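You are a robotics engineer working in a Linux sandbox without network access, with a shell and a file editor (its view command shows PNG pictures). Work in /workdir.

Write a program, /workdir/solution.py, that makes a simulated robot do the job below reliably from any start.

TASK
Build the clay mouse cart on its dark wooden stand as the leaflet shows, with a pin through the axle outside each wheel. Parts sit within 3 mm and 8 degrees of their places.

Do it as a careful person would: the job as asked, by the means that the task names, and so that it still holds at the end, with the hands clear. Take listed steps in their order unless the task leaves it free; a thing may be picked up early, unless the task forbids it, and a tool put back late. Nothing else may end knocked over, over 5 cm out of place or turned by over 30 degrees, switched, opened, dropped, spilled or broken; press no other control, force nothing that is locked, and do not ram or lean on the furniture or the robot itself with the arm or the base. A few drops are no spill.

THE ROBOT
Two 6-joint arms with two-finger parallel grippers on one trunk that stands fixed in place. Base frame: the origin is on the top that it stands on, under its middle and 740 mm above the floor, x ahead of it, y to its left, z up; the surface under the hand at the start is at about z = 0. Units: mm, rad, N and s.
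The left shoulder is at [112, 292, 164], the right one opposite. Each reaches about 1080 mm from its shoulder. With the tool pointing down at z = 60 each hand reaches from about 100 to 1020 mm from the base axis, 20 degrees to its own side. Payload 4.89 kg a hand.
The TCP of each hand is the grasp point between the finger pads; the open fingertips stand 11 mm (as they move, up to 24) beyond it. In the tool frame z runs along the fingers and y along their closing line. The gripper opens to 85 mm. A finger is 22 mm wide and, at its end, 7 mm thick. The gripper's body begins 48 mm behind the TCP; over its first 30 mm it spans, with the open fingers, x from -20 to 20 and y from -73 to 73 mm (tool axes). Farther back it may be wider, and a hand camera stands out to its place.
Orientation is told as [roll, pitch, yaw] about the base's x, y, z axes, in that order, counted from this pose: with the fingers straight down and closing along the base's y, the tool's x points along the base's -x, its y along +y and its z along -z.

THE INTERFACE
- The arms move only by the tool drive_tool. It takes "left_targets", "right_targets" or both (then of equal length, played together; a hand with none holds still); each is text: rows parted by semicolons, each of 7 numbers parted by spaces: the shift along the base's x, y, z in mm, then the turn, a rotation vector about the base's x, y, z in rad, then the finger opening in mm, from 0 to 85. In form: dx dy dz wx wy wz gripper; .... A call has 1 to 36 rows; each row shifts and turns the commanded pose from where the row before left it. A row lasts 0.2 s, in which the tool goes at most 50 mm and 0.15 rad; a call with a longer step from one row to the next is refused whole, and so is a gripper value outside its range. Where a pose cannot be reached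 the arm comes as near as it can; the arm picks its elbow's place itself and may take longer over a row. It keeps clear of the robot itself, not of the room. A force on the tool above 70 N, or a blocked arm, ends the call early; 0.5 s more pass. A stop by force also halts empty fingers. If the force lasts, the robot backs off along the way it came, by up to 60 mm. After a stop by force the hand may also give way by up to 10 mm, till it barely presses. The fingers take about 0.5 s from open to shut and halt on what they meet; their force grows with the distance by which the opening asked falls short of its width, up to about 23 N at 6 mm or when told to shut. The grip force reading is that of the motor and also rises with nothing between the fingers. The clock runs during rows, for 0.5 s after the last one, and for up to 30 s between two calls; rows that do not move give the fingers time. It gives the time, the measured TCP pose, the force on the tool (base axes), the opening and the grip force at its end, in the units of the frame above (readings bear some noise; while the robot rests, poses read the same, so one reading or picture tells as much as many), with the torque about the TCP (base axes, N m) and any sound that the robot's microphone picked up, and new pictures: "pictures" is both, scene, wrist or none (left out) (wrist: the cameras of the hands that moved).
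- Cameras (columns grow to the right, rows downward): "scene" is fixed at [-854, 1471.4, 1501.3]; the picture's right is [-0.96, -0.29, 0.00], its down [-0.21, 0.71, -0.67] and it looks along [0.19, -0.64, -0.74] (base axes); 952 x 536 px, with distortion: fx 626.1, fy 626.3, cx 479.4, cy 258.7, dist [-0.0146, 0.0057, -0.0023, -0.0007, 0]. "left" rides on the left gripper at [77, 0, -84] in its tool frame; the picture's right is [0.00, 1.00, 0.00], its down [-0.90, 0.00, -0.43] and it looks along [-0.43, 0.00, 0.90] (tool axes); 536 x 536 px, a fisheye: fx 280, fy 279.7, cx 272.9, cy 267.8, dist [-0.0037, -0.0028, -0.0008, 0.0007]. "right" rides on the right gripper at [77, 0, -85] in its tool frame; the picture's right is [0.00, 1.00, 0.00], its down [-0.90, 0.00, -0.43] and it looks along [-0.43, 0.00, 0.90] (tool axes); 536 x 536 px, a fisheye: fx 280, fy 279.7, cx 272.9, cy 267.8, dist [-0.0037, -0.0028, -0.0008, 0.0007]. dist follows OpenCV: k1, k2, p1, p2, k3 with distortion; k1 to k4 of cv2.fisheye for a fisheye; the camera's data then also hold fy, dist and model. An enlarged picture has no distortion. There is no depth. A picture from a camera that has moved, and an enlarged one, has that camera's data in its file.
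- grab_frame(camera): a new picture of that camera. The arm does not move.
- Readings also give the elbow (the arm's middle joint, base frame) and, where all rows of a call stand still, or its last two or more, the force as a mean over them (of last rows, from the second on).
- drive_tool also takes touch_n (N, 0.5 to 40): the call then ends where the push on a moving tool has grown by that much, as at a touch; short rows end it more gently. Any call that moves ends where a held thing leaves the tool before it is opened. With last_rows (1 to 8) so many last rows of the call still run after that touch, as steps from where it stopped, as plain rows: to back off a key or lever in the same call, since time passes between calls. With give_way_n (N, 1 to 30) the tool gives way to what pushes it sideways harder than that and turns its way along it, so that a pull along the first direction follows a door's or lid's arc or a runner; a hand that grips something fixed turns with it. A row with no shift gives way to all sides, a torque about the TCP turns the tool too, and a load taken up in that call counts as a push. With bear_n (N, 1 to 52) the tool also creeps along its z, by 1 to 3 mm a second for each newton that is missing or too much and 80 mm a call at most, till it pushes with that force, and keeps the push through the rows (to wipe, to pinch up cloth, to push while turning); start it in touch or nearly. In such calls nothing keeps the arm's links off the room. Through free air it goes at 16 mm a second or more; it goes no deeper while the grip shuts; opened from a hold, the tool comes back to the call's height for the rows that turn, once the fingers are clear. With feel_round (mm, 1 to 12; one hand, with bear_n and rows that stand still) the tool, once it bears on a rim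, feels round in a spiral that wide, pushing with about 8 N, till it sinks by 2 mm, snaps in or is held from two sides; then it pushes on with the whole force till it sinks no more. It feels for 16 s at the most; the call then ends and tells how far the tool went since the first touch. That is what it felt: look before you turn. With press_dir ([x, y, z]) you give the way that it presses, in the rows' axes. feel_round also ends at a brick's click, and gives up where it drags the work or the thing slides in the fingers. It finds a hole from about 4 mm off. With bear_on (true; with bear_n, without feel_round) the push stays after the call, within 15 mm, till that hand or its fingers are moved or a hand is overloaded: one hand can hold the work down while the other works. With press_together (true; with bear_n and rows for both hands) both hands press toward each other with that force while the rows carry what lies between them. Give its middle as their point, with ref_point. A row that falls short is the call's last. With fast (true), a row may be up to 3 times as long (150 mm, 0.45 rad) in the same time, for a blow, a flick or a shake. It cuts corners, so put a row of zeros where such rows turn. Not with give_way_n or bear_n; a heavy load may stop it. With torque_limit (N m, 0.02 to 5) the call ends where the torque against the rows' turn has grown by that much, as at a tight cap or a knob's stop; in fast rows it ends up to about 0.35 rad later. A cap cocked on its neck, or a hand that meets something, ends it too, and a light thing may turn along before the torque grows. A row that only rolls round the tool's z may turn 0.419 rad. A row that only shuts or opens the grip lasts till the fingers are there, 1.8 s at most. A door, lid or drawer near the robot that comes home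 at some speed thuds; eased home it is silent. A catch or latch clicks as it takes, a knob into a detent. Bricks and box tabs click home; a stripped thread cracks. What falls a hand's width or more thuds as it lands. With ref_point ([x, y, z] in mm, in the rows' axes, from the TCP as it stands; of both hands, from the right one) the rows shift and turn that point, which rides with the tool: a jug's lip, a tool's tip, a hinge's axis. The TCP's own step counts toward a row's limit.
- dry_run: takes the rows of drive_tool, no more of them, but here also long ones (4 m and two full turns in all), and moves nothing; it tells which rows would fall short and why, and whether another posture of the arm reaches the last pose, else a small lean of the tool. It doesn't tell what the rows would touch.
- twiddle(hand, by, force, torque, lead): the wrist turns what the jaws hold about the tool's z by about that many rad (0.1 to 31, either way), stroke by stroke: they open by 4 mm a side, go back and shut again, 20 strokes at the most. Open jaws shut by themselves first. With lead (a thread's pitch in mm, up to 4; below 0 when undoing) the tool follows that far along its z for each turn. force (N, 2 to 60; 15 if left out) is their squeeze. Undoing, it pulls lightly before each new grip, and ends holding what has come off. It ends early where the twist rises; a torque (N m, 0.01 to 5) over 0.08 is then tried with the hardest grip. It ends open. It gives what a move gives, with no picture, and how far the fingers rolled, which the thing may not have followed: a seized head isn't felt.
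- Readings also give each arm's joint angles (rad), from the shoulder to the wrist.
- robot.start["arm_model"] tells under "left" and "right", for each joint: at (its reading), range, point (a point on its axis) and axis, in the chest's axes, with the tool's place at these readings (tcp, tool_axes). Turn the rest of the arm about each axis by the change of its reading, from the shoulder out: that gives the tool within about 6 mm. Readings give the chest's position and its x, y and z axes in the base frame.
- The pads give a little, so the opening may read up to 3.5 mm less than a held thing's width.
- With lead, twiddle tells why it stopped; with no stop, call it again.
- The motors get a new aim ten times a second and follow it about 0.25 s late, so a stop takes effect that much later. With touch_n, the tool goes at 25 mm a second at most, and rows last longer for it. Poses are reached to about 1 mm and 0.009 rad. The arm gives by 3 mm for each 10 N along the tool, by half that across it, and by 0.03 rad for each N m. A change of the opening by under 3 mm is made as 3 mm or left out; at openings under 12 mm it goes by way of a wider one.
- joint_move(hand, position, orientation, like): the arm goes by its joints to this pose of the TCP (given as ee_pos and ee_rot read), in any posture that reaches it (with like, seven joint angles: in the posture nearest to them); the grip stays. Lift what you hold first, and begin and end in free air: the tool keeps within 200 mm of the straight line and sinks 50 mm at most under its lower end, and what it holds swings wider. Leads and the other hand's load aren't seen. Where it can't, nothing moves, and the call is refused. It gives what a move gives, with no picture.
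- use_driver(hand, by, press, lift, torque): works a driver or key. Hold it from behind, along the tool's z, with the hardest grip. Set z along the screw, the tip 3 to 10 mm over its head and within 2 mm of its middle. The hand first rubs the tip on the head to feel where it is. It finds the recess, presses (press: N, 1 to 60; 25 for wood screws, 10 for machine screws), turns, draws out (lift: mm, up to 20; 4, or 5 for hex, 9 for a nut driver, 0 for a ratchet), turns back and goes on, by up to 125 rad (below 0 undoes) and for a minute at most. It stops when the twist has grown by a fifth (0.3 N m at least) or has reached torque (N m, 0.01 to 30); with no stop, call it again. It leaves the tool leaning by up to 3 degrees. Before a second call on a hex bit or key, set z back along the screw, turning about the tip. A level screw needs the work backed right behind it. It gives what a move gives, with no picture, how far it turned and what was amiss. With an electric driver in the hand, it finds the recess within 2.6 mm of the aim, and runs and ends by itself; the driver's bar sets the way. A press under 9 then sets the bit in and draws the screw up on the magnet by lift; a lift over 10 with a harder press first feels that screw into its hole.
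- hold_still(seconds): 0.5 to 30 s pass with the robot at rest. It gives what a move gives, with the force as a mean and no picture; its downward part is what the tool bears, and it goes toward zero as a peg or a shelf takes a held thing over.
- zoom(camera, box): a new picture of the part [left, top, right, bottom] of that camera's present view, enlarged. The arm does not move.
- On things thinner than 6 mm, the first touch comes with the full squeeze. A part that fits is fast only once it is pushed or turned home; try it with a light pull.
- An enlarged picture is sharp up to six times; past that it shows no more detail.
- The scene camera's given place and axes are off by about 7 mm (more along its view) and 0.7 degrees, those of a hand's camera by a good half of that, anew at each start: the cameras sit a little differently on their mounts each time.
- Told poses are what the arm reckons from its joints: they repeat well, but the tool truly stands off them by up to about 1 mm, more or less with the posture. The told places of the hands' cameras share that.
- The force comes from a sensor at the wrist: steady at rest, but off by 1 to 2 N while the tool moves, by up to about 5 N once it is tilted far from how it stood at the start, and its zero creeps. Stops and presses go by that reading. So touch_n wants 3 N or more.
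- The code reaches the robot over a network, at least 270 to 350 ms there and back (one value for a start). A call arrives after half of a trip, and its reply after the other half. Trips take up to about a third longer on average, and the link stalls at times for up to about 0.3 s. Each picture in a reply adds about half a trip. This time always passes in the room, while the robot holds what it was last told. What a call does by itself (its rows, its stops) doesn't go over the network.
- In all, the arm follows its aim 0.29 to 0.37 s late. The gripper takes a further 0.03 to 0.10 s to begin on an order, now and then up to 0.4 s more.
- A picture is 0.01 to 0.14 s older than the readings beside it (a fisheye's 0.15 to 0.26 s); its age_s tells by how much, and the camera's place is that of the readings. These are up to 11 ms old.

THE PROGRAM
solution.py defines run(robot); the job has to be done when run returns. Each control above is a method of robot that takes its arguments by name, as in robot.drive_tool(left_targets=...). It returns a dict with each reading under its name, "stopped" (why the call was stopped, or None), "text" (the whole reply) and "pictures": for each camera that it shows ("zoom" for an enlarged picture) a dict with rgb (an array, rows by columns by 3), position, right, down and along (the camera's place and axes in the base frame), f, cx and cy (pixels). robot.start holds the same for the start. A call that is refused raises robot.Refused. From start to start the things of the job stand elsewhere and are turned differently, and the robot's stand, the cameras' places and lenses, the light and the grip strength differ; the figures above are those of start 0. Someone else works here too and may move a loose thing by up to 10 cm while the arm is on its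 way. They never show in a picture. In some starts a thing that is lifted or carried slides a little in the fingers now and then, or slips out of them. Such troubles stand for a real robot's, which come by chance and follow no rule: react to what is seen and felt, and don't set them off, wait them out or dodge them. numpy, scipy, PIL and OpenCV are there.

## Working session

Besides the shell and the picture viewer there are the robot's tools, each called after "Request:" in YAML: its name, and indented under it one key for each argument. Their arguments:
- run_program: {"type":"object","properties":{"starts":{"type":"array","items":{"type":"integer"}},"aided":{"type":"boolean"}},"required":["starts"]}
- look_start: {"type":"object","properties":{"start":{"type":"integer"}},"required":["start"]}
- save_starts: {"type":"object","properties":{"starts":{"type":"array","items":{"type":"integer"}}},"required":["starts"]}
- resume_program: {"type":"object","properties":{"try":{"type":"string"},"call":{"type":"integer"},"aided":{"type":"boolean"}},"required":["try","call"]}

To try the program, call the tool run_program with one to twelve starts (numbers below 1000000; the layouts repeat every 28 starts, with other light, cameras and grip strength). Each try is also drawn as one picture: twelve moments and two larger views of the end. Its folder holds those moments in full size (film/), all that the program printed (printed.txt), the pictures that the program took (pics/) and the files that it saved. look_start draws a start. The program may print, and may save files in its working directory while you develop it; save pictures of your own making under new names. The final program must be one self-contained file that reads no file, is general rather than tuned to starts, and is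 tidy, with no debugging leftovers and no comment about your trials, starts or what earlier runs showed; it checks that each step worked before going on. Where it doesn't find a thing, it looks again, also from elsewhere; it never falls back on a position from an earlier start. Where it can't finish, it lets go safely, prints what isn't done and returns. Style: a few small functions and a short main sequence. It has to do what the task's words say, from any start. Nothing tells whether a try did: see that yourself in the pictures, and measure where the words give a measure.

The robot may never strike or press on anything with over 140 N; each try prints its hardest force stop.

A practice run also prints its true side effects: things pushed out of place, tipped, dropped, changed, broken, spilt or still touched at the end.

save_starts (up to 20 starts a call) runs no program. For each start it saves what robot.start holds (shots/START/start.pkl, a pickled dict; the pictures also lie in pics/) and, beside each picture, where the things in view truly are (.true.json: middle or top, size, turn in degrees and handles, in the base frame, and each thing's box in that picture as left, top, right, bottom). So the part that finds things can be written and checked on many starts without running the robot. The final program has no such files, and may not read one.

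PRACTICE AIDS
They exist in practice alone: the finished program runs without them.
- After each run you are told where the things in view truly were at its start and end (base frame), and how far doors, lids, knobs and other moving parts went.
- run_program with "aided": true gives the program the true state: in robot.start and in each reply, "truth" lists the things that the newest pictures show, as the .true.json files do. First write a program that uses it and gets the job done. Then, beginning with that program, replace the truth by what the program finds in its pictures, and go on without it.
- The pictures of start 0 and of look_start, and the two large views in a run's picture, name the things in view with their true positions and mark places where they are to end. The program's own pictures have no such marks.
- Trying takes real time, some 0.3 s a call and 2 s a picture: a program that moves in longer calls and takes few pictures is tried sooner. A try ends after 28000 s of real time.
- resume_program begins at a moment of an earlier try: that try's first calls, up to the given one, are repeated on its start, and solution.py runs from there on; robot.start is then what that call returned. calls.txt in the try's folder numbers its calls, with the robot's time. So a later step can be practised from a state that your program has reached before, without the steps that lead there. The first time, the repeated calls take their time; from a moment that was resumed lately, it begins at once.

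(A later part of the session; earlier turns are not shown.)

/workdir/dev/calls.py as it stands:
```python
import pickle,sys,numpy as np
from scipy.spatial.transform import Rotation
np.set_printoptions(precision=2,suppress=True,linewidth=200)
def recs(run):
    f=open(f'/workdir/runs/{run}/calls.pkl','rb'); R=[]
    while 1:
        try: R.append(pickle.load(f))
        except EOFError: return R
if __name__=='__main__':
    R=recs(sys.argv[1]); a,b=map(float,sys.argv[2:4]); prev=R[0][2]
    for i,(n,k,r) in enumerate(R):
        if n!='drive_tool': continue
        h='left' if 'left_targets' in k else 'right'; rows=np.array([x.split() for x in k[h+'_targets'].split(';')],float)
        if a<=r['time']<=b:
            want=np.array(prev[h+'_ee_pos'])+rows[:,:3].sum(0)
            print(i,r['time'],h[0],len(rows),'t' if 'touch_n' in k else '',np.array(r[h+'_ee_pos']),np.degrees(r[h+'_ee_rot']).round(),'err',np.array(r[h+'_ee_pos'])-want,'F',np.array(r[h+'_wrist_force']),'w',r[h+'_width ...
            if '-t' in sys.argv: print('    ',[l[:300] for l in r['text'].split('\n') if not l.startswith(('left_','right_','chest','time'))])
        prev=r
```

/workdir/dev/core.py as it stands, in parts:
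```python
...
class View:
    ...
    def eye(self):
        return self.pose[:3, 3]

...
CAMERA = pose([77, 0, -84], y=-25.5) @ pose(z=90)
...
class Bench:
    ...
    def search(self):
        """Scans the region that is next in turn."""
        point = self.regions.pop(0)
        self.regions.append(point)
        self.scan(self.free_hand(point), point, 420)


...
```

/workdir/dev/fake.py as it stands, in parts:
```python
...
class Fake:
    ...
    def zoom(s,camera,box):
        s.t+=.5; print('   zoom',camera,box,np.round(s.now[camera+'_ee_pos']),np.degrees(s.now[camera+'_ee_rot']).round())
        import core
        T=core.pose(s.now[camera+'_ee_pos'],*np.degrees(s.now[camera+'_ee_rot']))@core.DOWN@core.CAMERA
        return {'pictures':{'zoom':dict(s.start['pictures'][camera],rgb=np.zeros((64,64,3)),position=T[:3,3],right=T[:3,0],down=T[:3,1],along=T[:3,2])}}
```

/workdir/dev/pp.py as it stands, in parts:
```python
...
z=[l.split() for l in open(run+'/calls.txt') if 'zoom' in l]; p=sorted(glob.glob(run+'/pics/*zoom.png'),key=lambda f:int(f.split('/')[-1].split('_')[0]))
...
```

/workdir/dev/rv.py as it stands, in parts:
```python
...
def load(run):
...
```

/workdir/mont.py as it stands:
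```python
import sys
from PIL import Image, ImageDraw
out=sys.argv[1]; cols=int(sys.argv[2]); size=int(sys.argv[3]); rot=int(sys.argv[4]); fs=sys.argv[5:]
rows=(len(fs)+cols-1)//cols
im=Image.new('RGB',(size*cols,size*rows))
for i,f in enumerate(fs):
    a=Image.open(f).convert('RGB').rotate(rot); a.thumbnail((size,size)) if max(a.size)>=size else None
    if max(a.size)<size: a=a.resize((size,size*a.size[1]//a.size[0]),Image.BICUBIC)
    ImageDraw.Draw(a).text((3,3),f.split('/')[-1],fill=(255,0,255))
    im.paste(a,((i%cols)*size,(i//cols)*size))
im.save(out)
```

View /workdir/runs/026_start206/film.png

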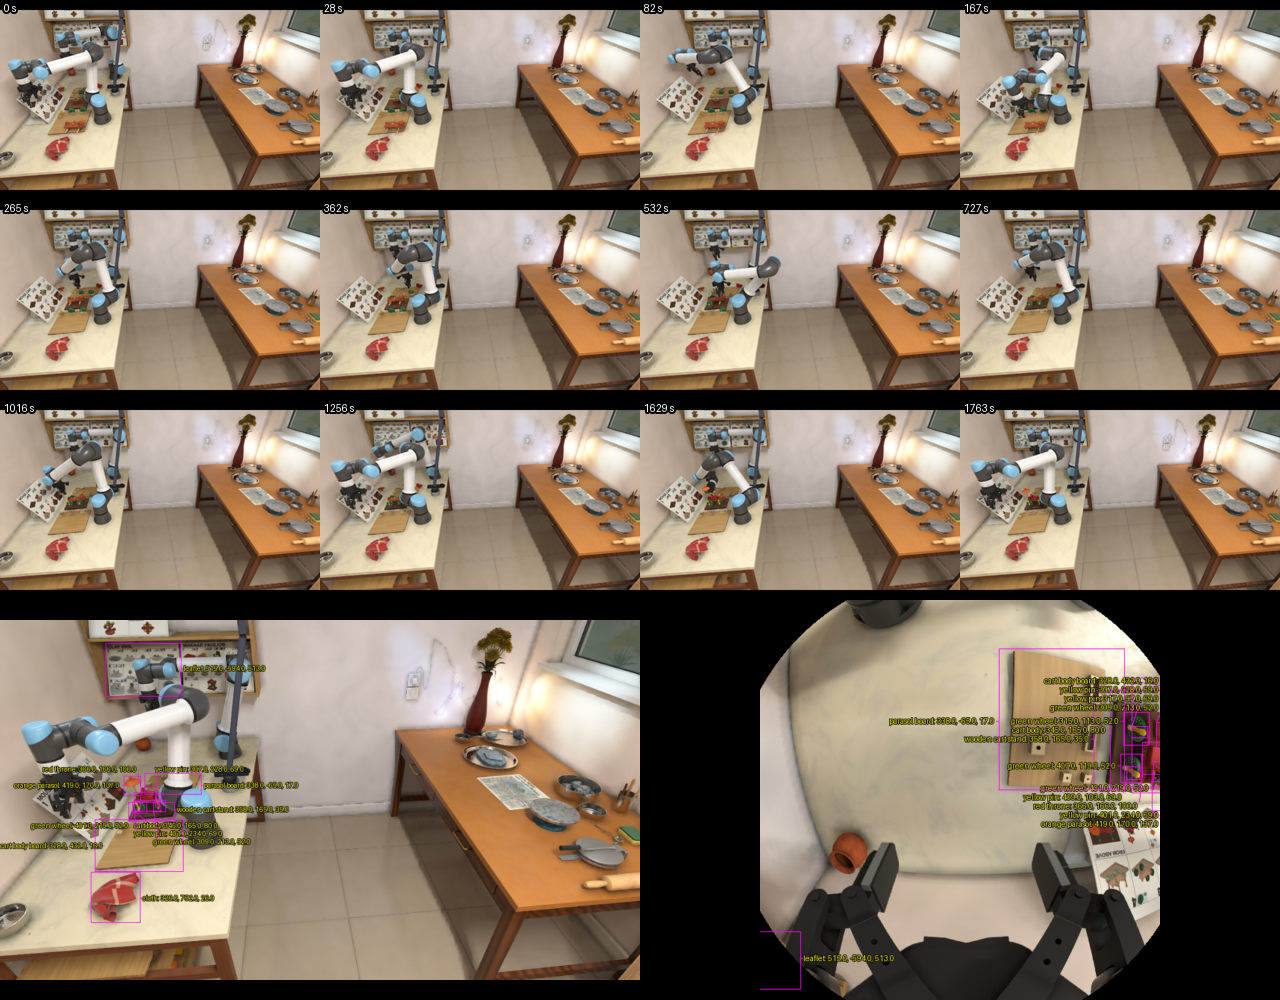

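```bash
cd /workdir/dev; cat > ev.py <<'E'
from calls import *
import glob,os,re
def name(w): return 'body' if w>52 else 'throne' if w>44 else 'w%.0f'%w
for d in sorted(glob.glob(f'/workdir/runs/{sys.argv[1]}_start*')):
    R=recs(os.path.basename(d)); held={}; out=[]; cmd={'left':85,'right':85}; snd=[]; stops={}
    for n,k,r in R:
        if not isinstance(r,dict) or 'time' not in r: continue
        t=r['time']
        for l in r.get('text','').split('\n'):
            if re.search('sound|thud|micro|click',l,re.I): snd.append('%.0f:%s'%(t,l[:70]))
        if r.get('stopped'): stops.setdefault(r['stopped'][:40],[]).append(round(t))
        if n!='drive_tool': continue
        h='left' if 'left_targets' in k else 'right'; g=float(k[h+'_targets'].split(';')[-1].split()[-1]); w=r[h+'_width']; p=np.round(r[h+'_ee_pos']).astype(int)
        if g==0 and cmd[h]>0: held[h]=(t,w,p)
        if g==0 and h in held and held[h][1]>2 and (w<held[h][1]-4 or w<2):
            out.append('**LOST(w%.0f, t%.0f, at %s)'%(held[h][1],t,p)); del held[h]
        if g>0 and cmd[h]==0 and h in held:
            t0,w0,p0=held.pop(h); out.append('w%.0f'%w0+('' if np.linalg.norm(p-p0)>15 else '[stay t%.0f]'%t0)+('' if np.hypot(p[0]-340,p[1]-150)<190 else '[aside t%.0f]'%t))
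        cmd[h]=g
    print(os.path.basename(d),' '.join(out)); print('   stops',stops); print('   sounds',snd)
E
python ev.py 026
```

```text
Traceback (most recent call last):
  File "/workdir/dev/ev.py", line 5, in <module>
    R=recs(os.path.basename(d)); held={}; out=[]; cmd={'left':85,'right':85}; snd=[]; stops={}
  File "/workdir/dev/calls.py", line 5, in recs
    f=open(f'/workdir/runs/{run}/calls.pkl','rb'); R=[]
FileNotFoundError: [Errno 2] No such file or directory: '/workdir/runs/026_start200/calls.pkl'
```

```bash
cd /workdir; ls runs/026_start206; ls runs/026_start206/pics | wc -l; ls runs/026_start206/film; cut -d' ' -f4- runs/026_*/calls.txt | sort | uniq -c; cat runs/026_start206/pics/$(ls runs/026_start206/pics | grep json | tail -1); for d in runs/026_*; do echo $d zooms $(grep -c zoom $d/calls.txt) pics $(ls $d/pics/*zoom.png | wc -l) hold $(grep -c hold_still $d/calls.txt); done; cat dev/pp.py
```

```text
calls.txt
film
film.png
pics
printed.txt
solution.py
502
00_0s.png
01_28s.png
02_82s.png
03_167s.png
04_265s.png
05_362s.png
06_532s.png
07_727s.png
08_1016s.png
09_1256s.png
10_1629s.png
11_1763s.png
   3675 drive_tool
     30 hold_still
   2391 zoom
{"position": [356.7, 270.3, 312.9], "right": [0.0044, 0.9787, -0.2051], "down": [0.9566, 0.0557, 0.2861], "along": [0.2914, -0.1975, -0.936], "f": 504.5, "cx": 396.1, "cy": 438.7, "age_s": 0.191}runs/026_start200 zooms 190 pics 190 hold 6
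runs/026_start201 zooms 196 pics 196 hold 3
runs/026_start202 zooms 175 pics 175 hold 0
runs/026_start203 zooms 214 pics 214 hold 6
runs/026_start204 zooms 188 pics 188 hold 0
runs/026_start205 zooms 251 pics 251 hold 0
runs/026_start206 zooms 248 pics 248 hold 3
runs/026_start207 zooms 195 pics 195 hold 3
runs/026_start208 zooms 196 pics 196 hold 3
runs/026_start209 zooms 180 pics 180 hold 0
runs/026_start210 zooms 177 pics 177 hold 0
runs/026_start211 zooms 181 pics 181 hold 6
import glob,subprocess,sys
run='/workdir/runs/'+sys.argv[1]; a,b=map(float,sys.argv[2:4]); size=sys.argv[4] if len(sys.argv)>4 else '400'
z=[l.split() for l in open(run+'/calls.txt') if 'zoom' in l]; p=sorted(glob.glob(run+'/pics/*zoom.png'),key=lambda f:int(f.split('/')[-1].split('_')[0]))
sel=[(l[1],f) for l,f in zip(z,p) if a<float(l[1])<b]; print(len(z),len(p),[(t,f[-12:-9]) for t,f in sel])
subprocess.run(['python','/workdir/mont.py','/tmp/a.png',str(min(len(sel),1200//int(size))),size,'0']+[f for t,f in sel])
```

```bash
cd /workdir/dev; cat > ev.py <<'E'
import glob,os,json,sys,numpy as np
from core import CAMERA,inv
for d in sorted(glob.glob(f'/workdir/runs/{sys.argv[1]}_start*')):
    L=[l.split() for l in open(d+'/calls.txt')]; Z=[l for l in L if 'zoom' in l]
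    P=sorted(glob.glob(d+'/pics/*zoom.json'),key=lambda f:int(os.path.basename(f).split('_')[0])); T=[]
    for f in P:
        j=json.load(open(f)); M=np.eye(4); M[:3]=np.c_[j['right'],j['down'],j['along'],j['position']]; T.append(M@inv(CAMERA))
    out=[]
    for i in range(1,len(T)):
        s=(inv(T[i-1])@T[i])[:3,3]
        if np.linalg.norm(s-[0,0,45])<6 and np.linalg.norm(T[i][:3,:3]-T[i-1][:3,:3])<0.15 and int(Z[i][0])-int(Z[i-1][0])<4:
            out.append('%.0fs(%d,%d,%d)'%(float(Z[i][1]),*T[i][:3,3]))
    print(os.path.basename(d),len(out),' '.join(out))
E
python ev.py 026
```

```text
026_start200 17 144s(445,498,44) 165s(286,159,91) 213s(357,6,82) 291s(258,5,81) 357s(361,310,79) 423s(256,318,79) 499s(447,11,81) 521s(341,95,131) 577s(448,-43,82) 599s(249,92,131) 652s(436,300,82) 670s(340,226,130) 722s(439,355,81) 741s(248,226,131) 798s(208,-74,68) 818s(323,159,146) 881s(513,-94,63)
026_start201 16 161s(317,493,44) 233s(361,5,81) 302s(255,5,81) 373s(347,302,81) 437s(251,303,76) 513s(448,11,82) 532s(415,94,133) 586s(447,-43,82) 605s(323,90,132) 659s(425,294,82) 678s(411,224,131) 730s(427,349,82) 752s(317,221,131) 807s(286,-136,66) 918s(489,-68,69) 1015s(549,-122,57)
026_start202 16 157s(304,504,44) 234s(364,1,81) 299s(258,11,81) 365s(335,306,79) 430s(241,306,75) 512s(449,-1,82) 529s(390,89,132) 580s(443,-56,80) 598s(298,87,130) 648s(413,302,81) 666s(386,219,130) 719s(413,358,81) 740s(294,217,132) 788s(193,-50,66) 806s(370,152,145) 864s(404,-273,60)
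026_start203 16 179s(287,524,45) 248s(361,4,82) 321s(256,4,82) 394s(372,315,81) 469s(267,315,80) 554s(447,9,82) 574s(366,88,132) 628s(447,-45,82) 647s(274,89,132) 701s(447,309,82) 718s(369,220,132) 768s(447,365,82) 787s(276,220,132) 884s(166,-121,58) 994s(338,-237,63) 1082s(355,-220,57)
026_start204 15 132s(252,480,42) 203s(361,4,81) 270s(253,5,82) 334s(348,320,79) 397s(243,319,80) 467s(446,9,80) 554s(447,-44,81) 574s(282,116,131) 630s(425,316,82) 650s(378,246,132) 707s(424,370,81) 728s(285,247,131) 779s(452,-84,66) 875s(445,-195,67) 966s(599,-214,61)
026_start205 20 134s(299,446,43) 209s(361,2,81) 284s(257,3,82) 354s(367,312,80) 419s(267,314,80) 485s(241,281,37) 569s(448,6,81) 590s(374,100,131) 651s(449,-48,82) 669s(283,86,131) 731s(448,310,81) 752s(352,228,130) 800s(448,364,81) 819s(261,213,131) 870s(316,-128,66) 977s(452,-89,43) 1056s(550,-270,61) 1164s(309,-254,33) 1292s(532,-228,61) 1378s(341,-292,56)
026_start206 18 177s(261,514,43) 268s(361,4,80) 366s(255,4,80) 461s(359,324,80) 550s(258,319,80) 651s(446,11,81) 673s(407,102,130) 749s(446,-44,81) 788s(442,323,81) 806s(315,97,131) 882s(440,377,81) 902s(400,234,130) 1169s(235,89,26) 1303s(419,-235,25) 1410s(213,-151,65) 1425s(386,167,144) 1544s(632,-158,63) 1607s(653,-176,63)
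026_start207 17 173s(396,444,43) 195s(336,112,90) 242s(407,-45,80) 316s(306,-46,81) 396s(414,264,80) 459s(319,264,77) 528s(499,-41,80) 545s(382,41,130) 599s(498,-95,80) 616s(290,53,130) 694s(498,259,80) 711s(399,170,130) 765s(498,314,81) 788s(307,183,130) 839s(331,-112,65) 952s(623,-331,61) 1039s(505,-378,56)
026_start208 16 168s(302,376,43) 241s(408,-44,81) 317s(304,-45,79) 394s(419,247,79) 467s(318,249,79) 545s(497,-40,81) 567s(418,37,131) 621s(497,-94,81) 638s(326,38,131) 700s(497,241,81) 720s(419,169,131) 781s(499,296,80) 798s(328,169,131) 856s(266,-134,64) 970s(585,-399,64) 1048s(606,-256,61)
026_start209 16 155s(307,503,44) 230s(358,4,82) 309s(253,5,81) 383s(372,317,79) 449s(264,317,79) 526s(445,10,82) 548s(343,99,132) 606s(445,-45,82) 626s(251,101,131) 682s(447,314,82) 700s(347,230,132) 754s(448,368,82) 774s(255,231,132) 830s(195,-115,67) 847s(328,165,146) 907s(494,-72,59)
026_start210 15 166s(302,469,44) 250s(357,6,81) 341s(255,5,82) 431s(374,307,80) 521s(269,303,81) 611s(448,10,81) 633s(412,93,131) 691s(448,-43,81) 713s(320,82,131) 783s(453,305,81) 801s(396,223,131) 865s(451,360,81) 883s(305,211,130) 948s(304,-127,67) 1050s(613,-188,61)
026_start211 17 177s(390,498,45) 198s(281,151,92) 248s(307,5,82) 318s(205,5,81) 387s(318,320,81) 452s(232,312,74) 529s(397,9,82) 547s(343,91,132) 598s(396,-45,83) 618s(251,81,133) 672s(401,322,82) 691s(328,222,132) 747s(396,377,82) 767s(237,212,133) 815s(155,-72,66) 831s(318,155,146) 892s(419,-95,42)
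```

```bash
cd /workdir; python dev/pp.py 026_start205 415 505 240; cp /tmp/a.png /tmp/a205w.png; python dev/pp.py 026_start205 970 1440 150 | cut -c1-1200; cp /tmp/a.png /tmp/a205p.png; python dev/pp.py 026_start206 740 792 300; cp /tmp/a.png /tmp/a206.png
```

```text
251 251 [('415.9', '236'), ('419.3', '238'), ('425.4', '242'), ('436.5', '246'), ('449.1', '251'), ('451.9', '253'), ('454.8', '255'), ('459.2', '257'), ('463.8', '261'), ('468.7', '264'), ('481.3', '268'), ('484.7', '271'), ('491.4', '275'), ('503.9', '278')]
251 251 [('973.0', '513'), ('976.6', '515'), ('982.9', '520'), ('1000.9', '523'), ('1015.5', '529'), ('1020.5', '531'), ('1024.5', '533'), ('1028.0', '535'), ('1033.0', '538'), ('1037.0', '540'), ('1052.4', '544'), ('1056.1', '546'), ('1062.4', '550'), ('1070.6', '554'), ('1073.7', '556'), ('1076.1', '558'), ('1079.0', '560'), ('1081.9', '562'), ('1085.9', '564'), ('1095.2', '568'), ('1098.0', '570'), ('1101.0', '572'), ('1109.7', '575'), ('1113.7', '577'), ('1117.8', '579'), ('1125.5', '581'), ('1128.4', '583'), ('1132.5', '586'), ('1159.9', '592'), ('1163.5', '594'), ('1169.7', '598'), ('1211.9', '602'), ('1233.0', '610'), ('1238.0', '612'), ('1244.5', '614'), ('1247.6', '616'), ('1251.6', '618'), ('1256.6', '620'), ('1288.9', '625'), ('1292.5', '627'), ('1298.7', '631'), ('1317.7', '634'), ('1333.6', '640'), ('1337.6', '642'), ('1340.4', '644'), ('1349.1', '647'), ('1352.0', '649'), ('1356.2', '652'), ('1374.1', '656'), ('1377.7', '658'), ('1383.9', '662'), ('1391.0', '664'), ('1391.5', '665'), ('1395.5', '667'), ('1396.0', '668'), ('1398.8', '670'), ('1399.3', '671'), ('1402.1', '673'), ('1402.6', '674'), ('1405.5', '676'), ('1405.9', '677'), ('1408.8', '679'), ('1409.2', '680'
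248 248 [('745.0', '296'), ('748.6', '298'), ('755.2', '302'), ('763.2', '306'), ('767.2', '309'), ('771.2', '311'), ('784.9', '315'), ('788.4', '317')]
```

View /tmp/a205w.png

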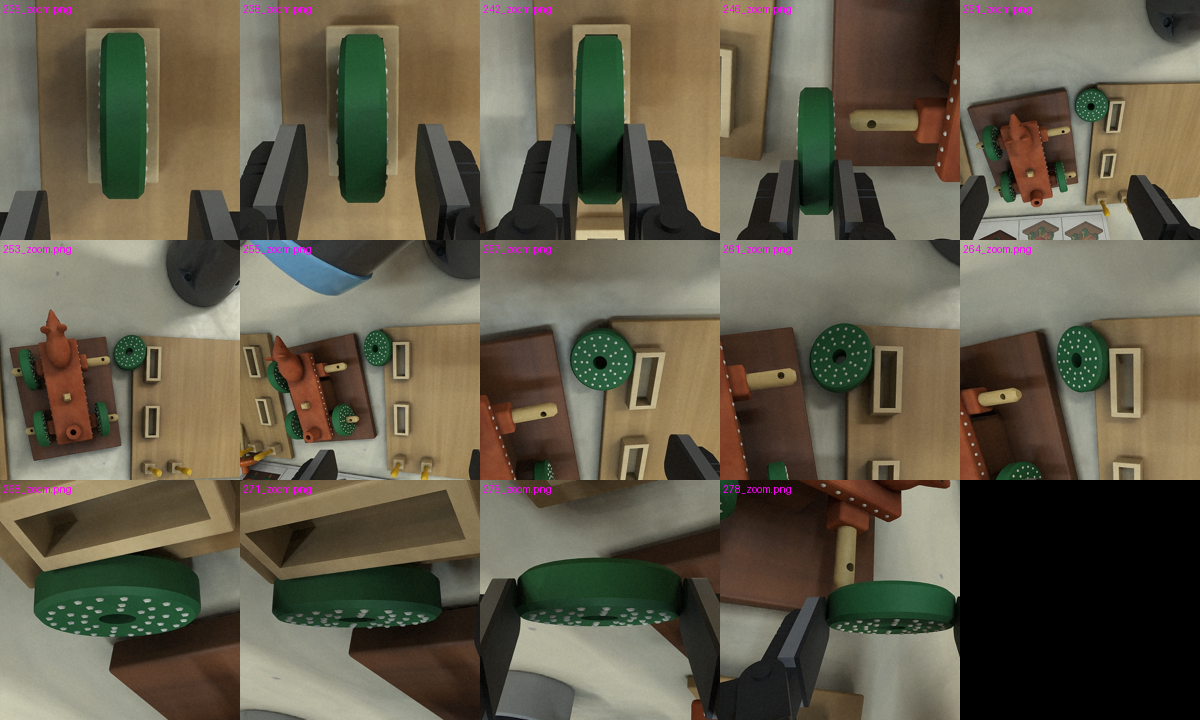

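View /tmp/a205p.png

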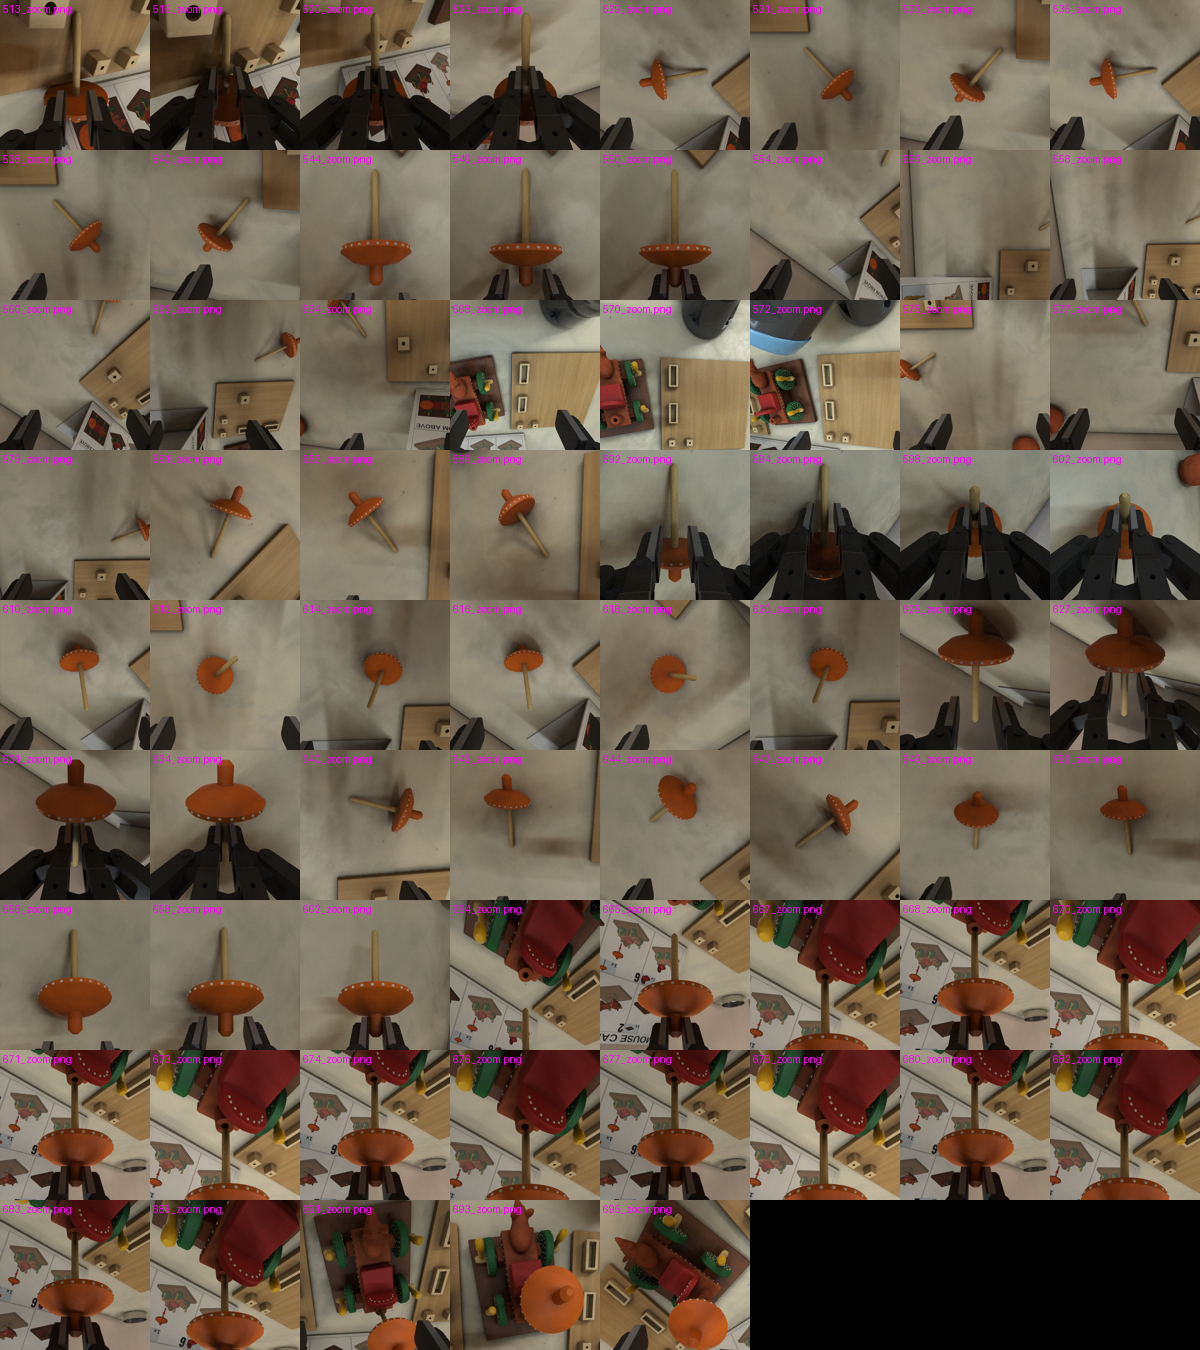

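View /tmp/a206.png

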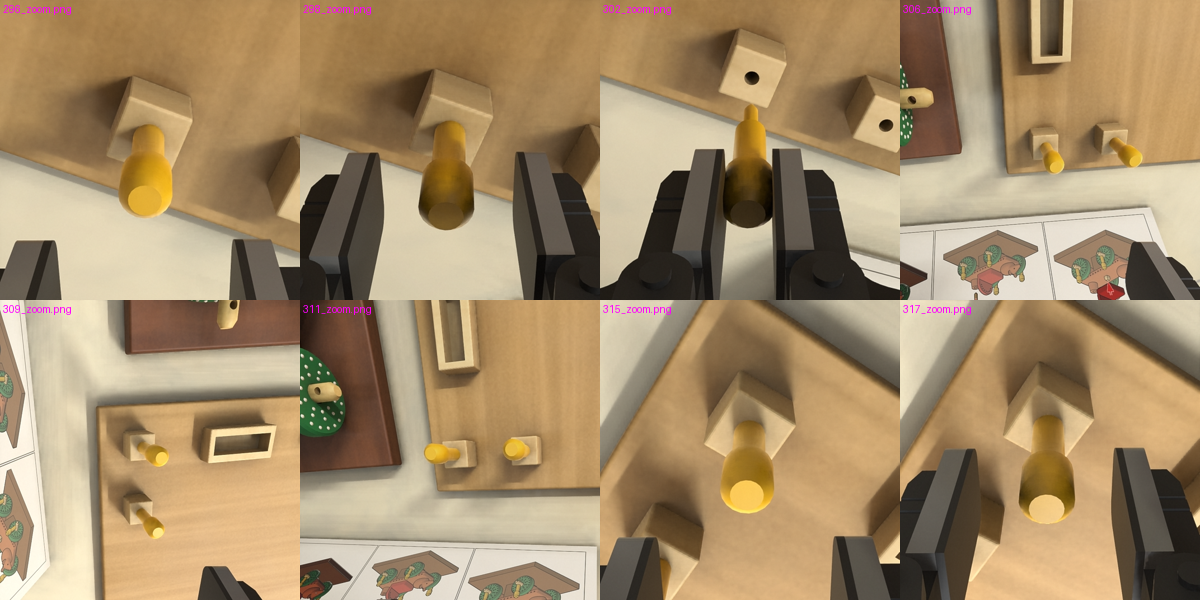

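```bash
cd /workdir; python dev/pp.py 026_start206 960 1335 150 | cut -c1-900; cp /tmp/a.png /tmp/b1.png
python - <<'E'
import glob,subprocess
fs=[]
for s,t in ((201,918),(203,994),(204,875),(206,1544),(207,952),(208,970)):
    run=f'/workdir/runs/026_start{s}'; z=[float(l.split()[1]) for l in open(run+'/calls.txt') if 'zoom' in l]
    p=sorted(glob.glob(run+'/pics/*zoom.png'),key=lambda f:int(f.split('/')[-1].split('_')[0]))
    i=min(range(len(z)),key=lambda i:abs(z[i]-t)); fs+=p[i:i+7]; print(s,z[i:i+7])
subprocess.run(['python','/workdir/mont.py','/tmp/b2.png','7','170','0']+fs)
E
```

```text
248 248 [('960.3', '383'), ('964.9', '386'), ('969.6', '389'), ('977.7', '392'), ('982.2', '395'), ('987.0', '398'), ('997.6', '401'), ('1002.4', '404'), ('1007.0', '407'), ('1047.8', '419'), ('1052.4', '422'), ('1057.2', '425'), ('1061.6', '427'), ('1066.1', '430'), ('1070.8', '434'), ('1112.4', '445'), ('1117.0', '448'), ('1122.4', '451'), ('1126.8', '453'), ('1131.4', '457'), ('1136.1', '460'), ('1165.6', '465'), ('1169.3', '467'), ('1175.8', '471'), ('1192.1', '476'), ('1194.5', '478'), ('1196.9', '480'), ('1240.2', '484'), ('1259.9', '492'), ('1263.1', '494'), ('1266.0', '496'), ('1270.6', '499'), ('1276.0', '502'), ('1279.1', '504'), ('1299.1', '509'), ('1302.7', '511'), ('1309.0', '515'), ('1318.6', '518'), ('1319.1', '519'), ('1323.4', '522'), ('1326.2', '524'), ('1329.2', '526'), ('1333.1', '528')]
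201 [917.6, 924.2, 946.3, 962.0, 966.2, 972.8, 977.6]
203 [994.1, 1001.1, 1019.3, 1034.3, 1037.6, 1040.1, 1043.8]
204 [874.6, 881.4, 904.5, 921.5, 925.6, 928.3, 933.1]
206 [1544.3, 1561.0, 1563.9, 1568.0, 1574.2, 1578.3, 1581.2]
207 [952.0, 958.8, 978.7, 994.0, 998.9, 1003.2, 1007.8]
208 [969.6, 976.0, 995.5, 1014.7, 1017.4, 1019.9, 1022.8]
```

View /tmp/b1.png

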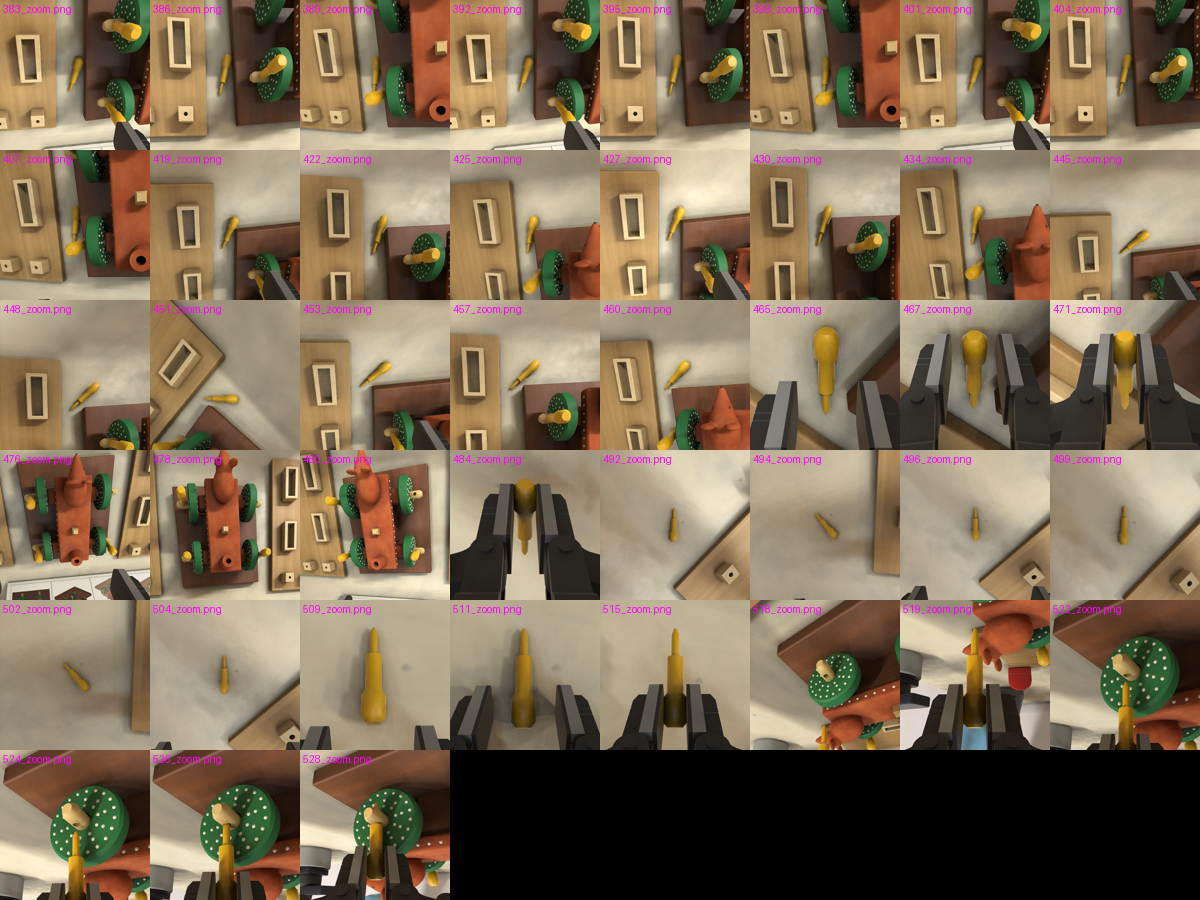

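View /tmp/b2.png

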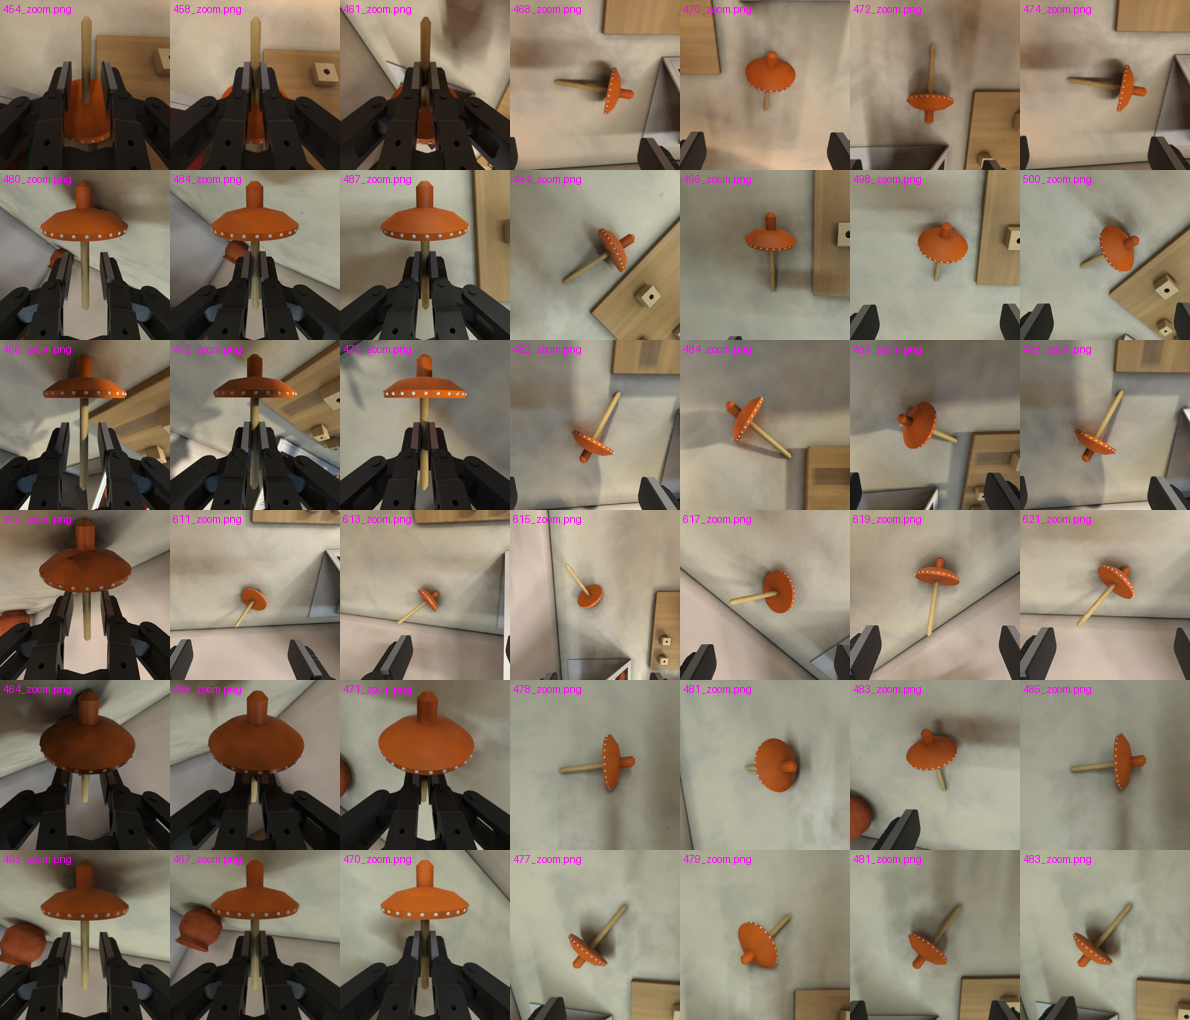

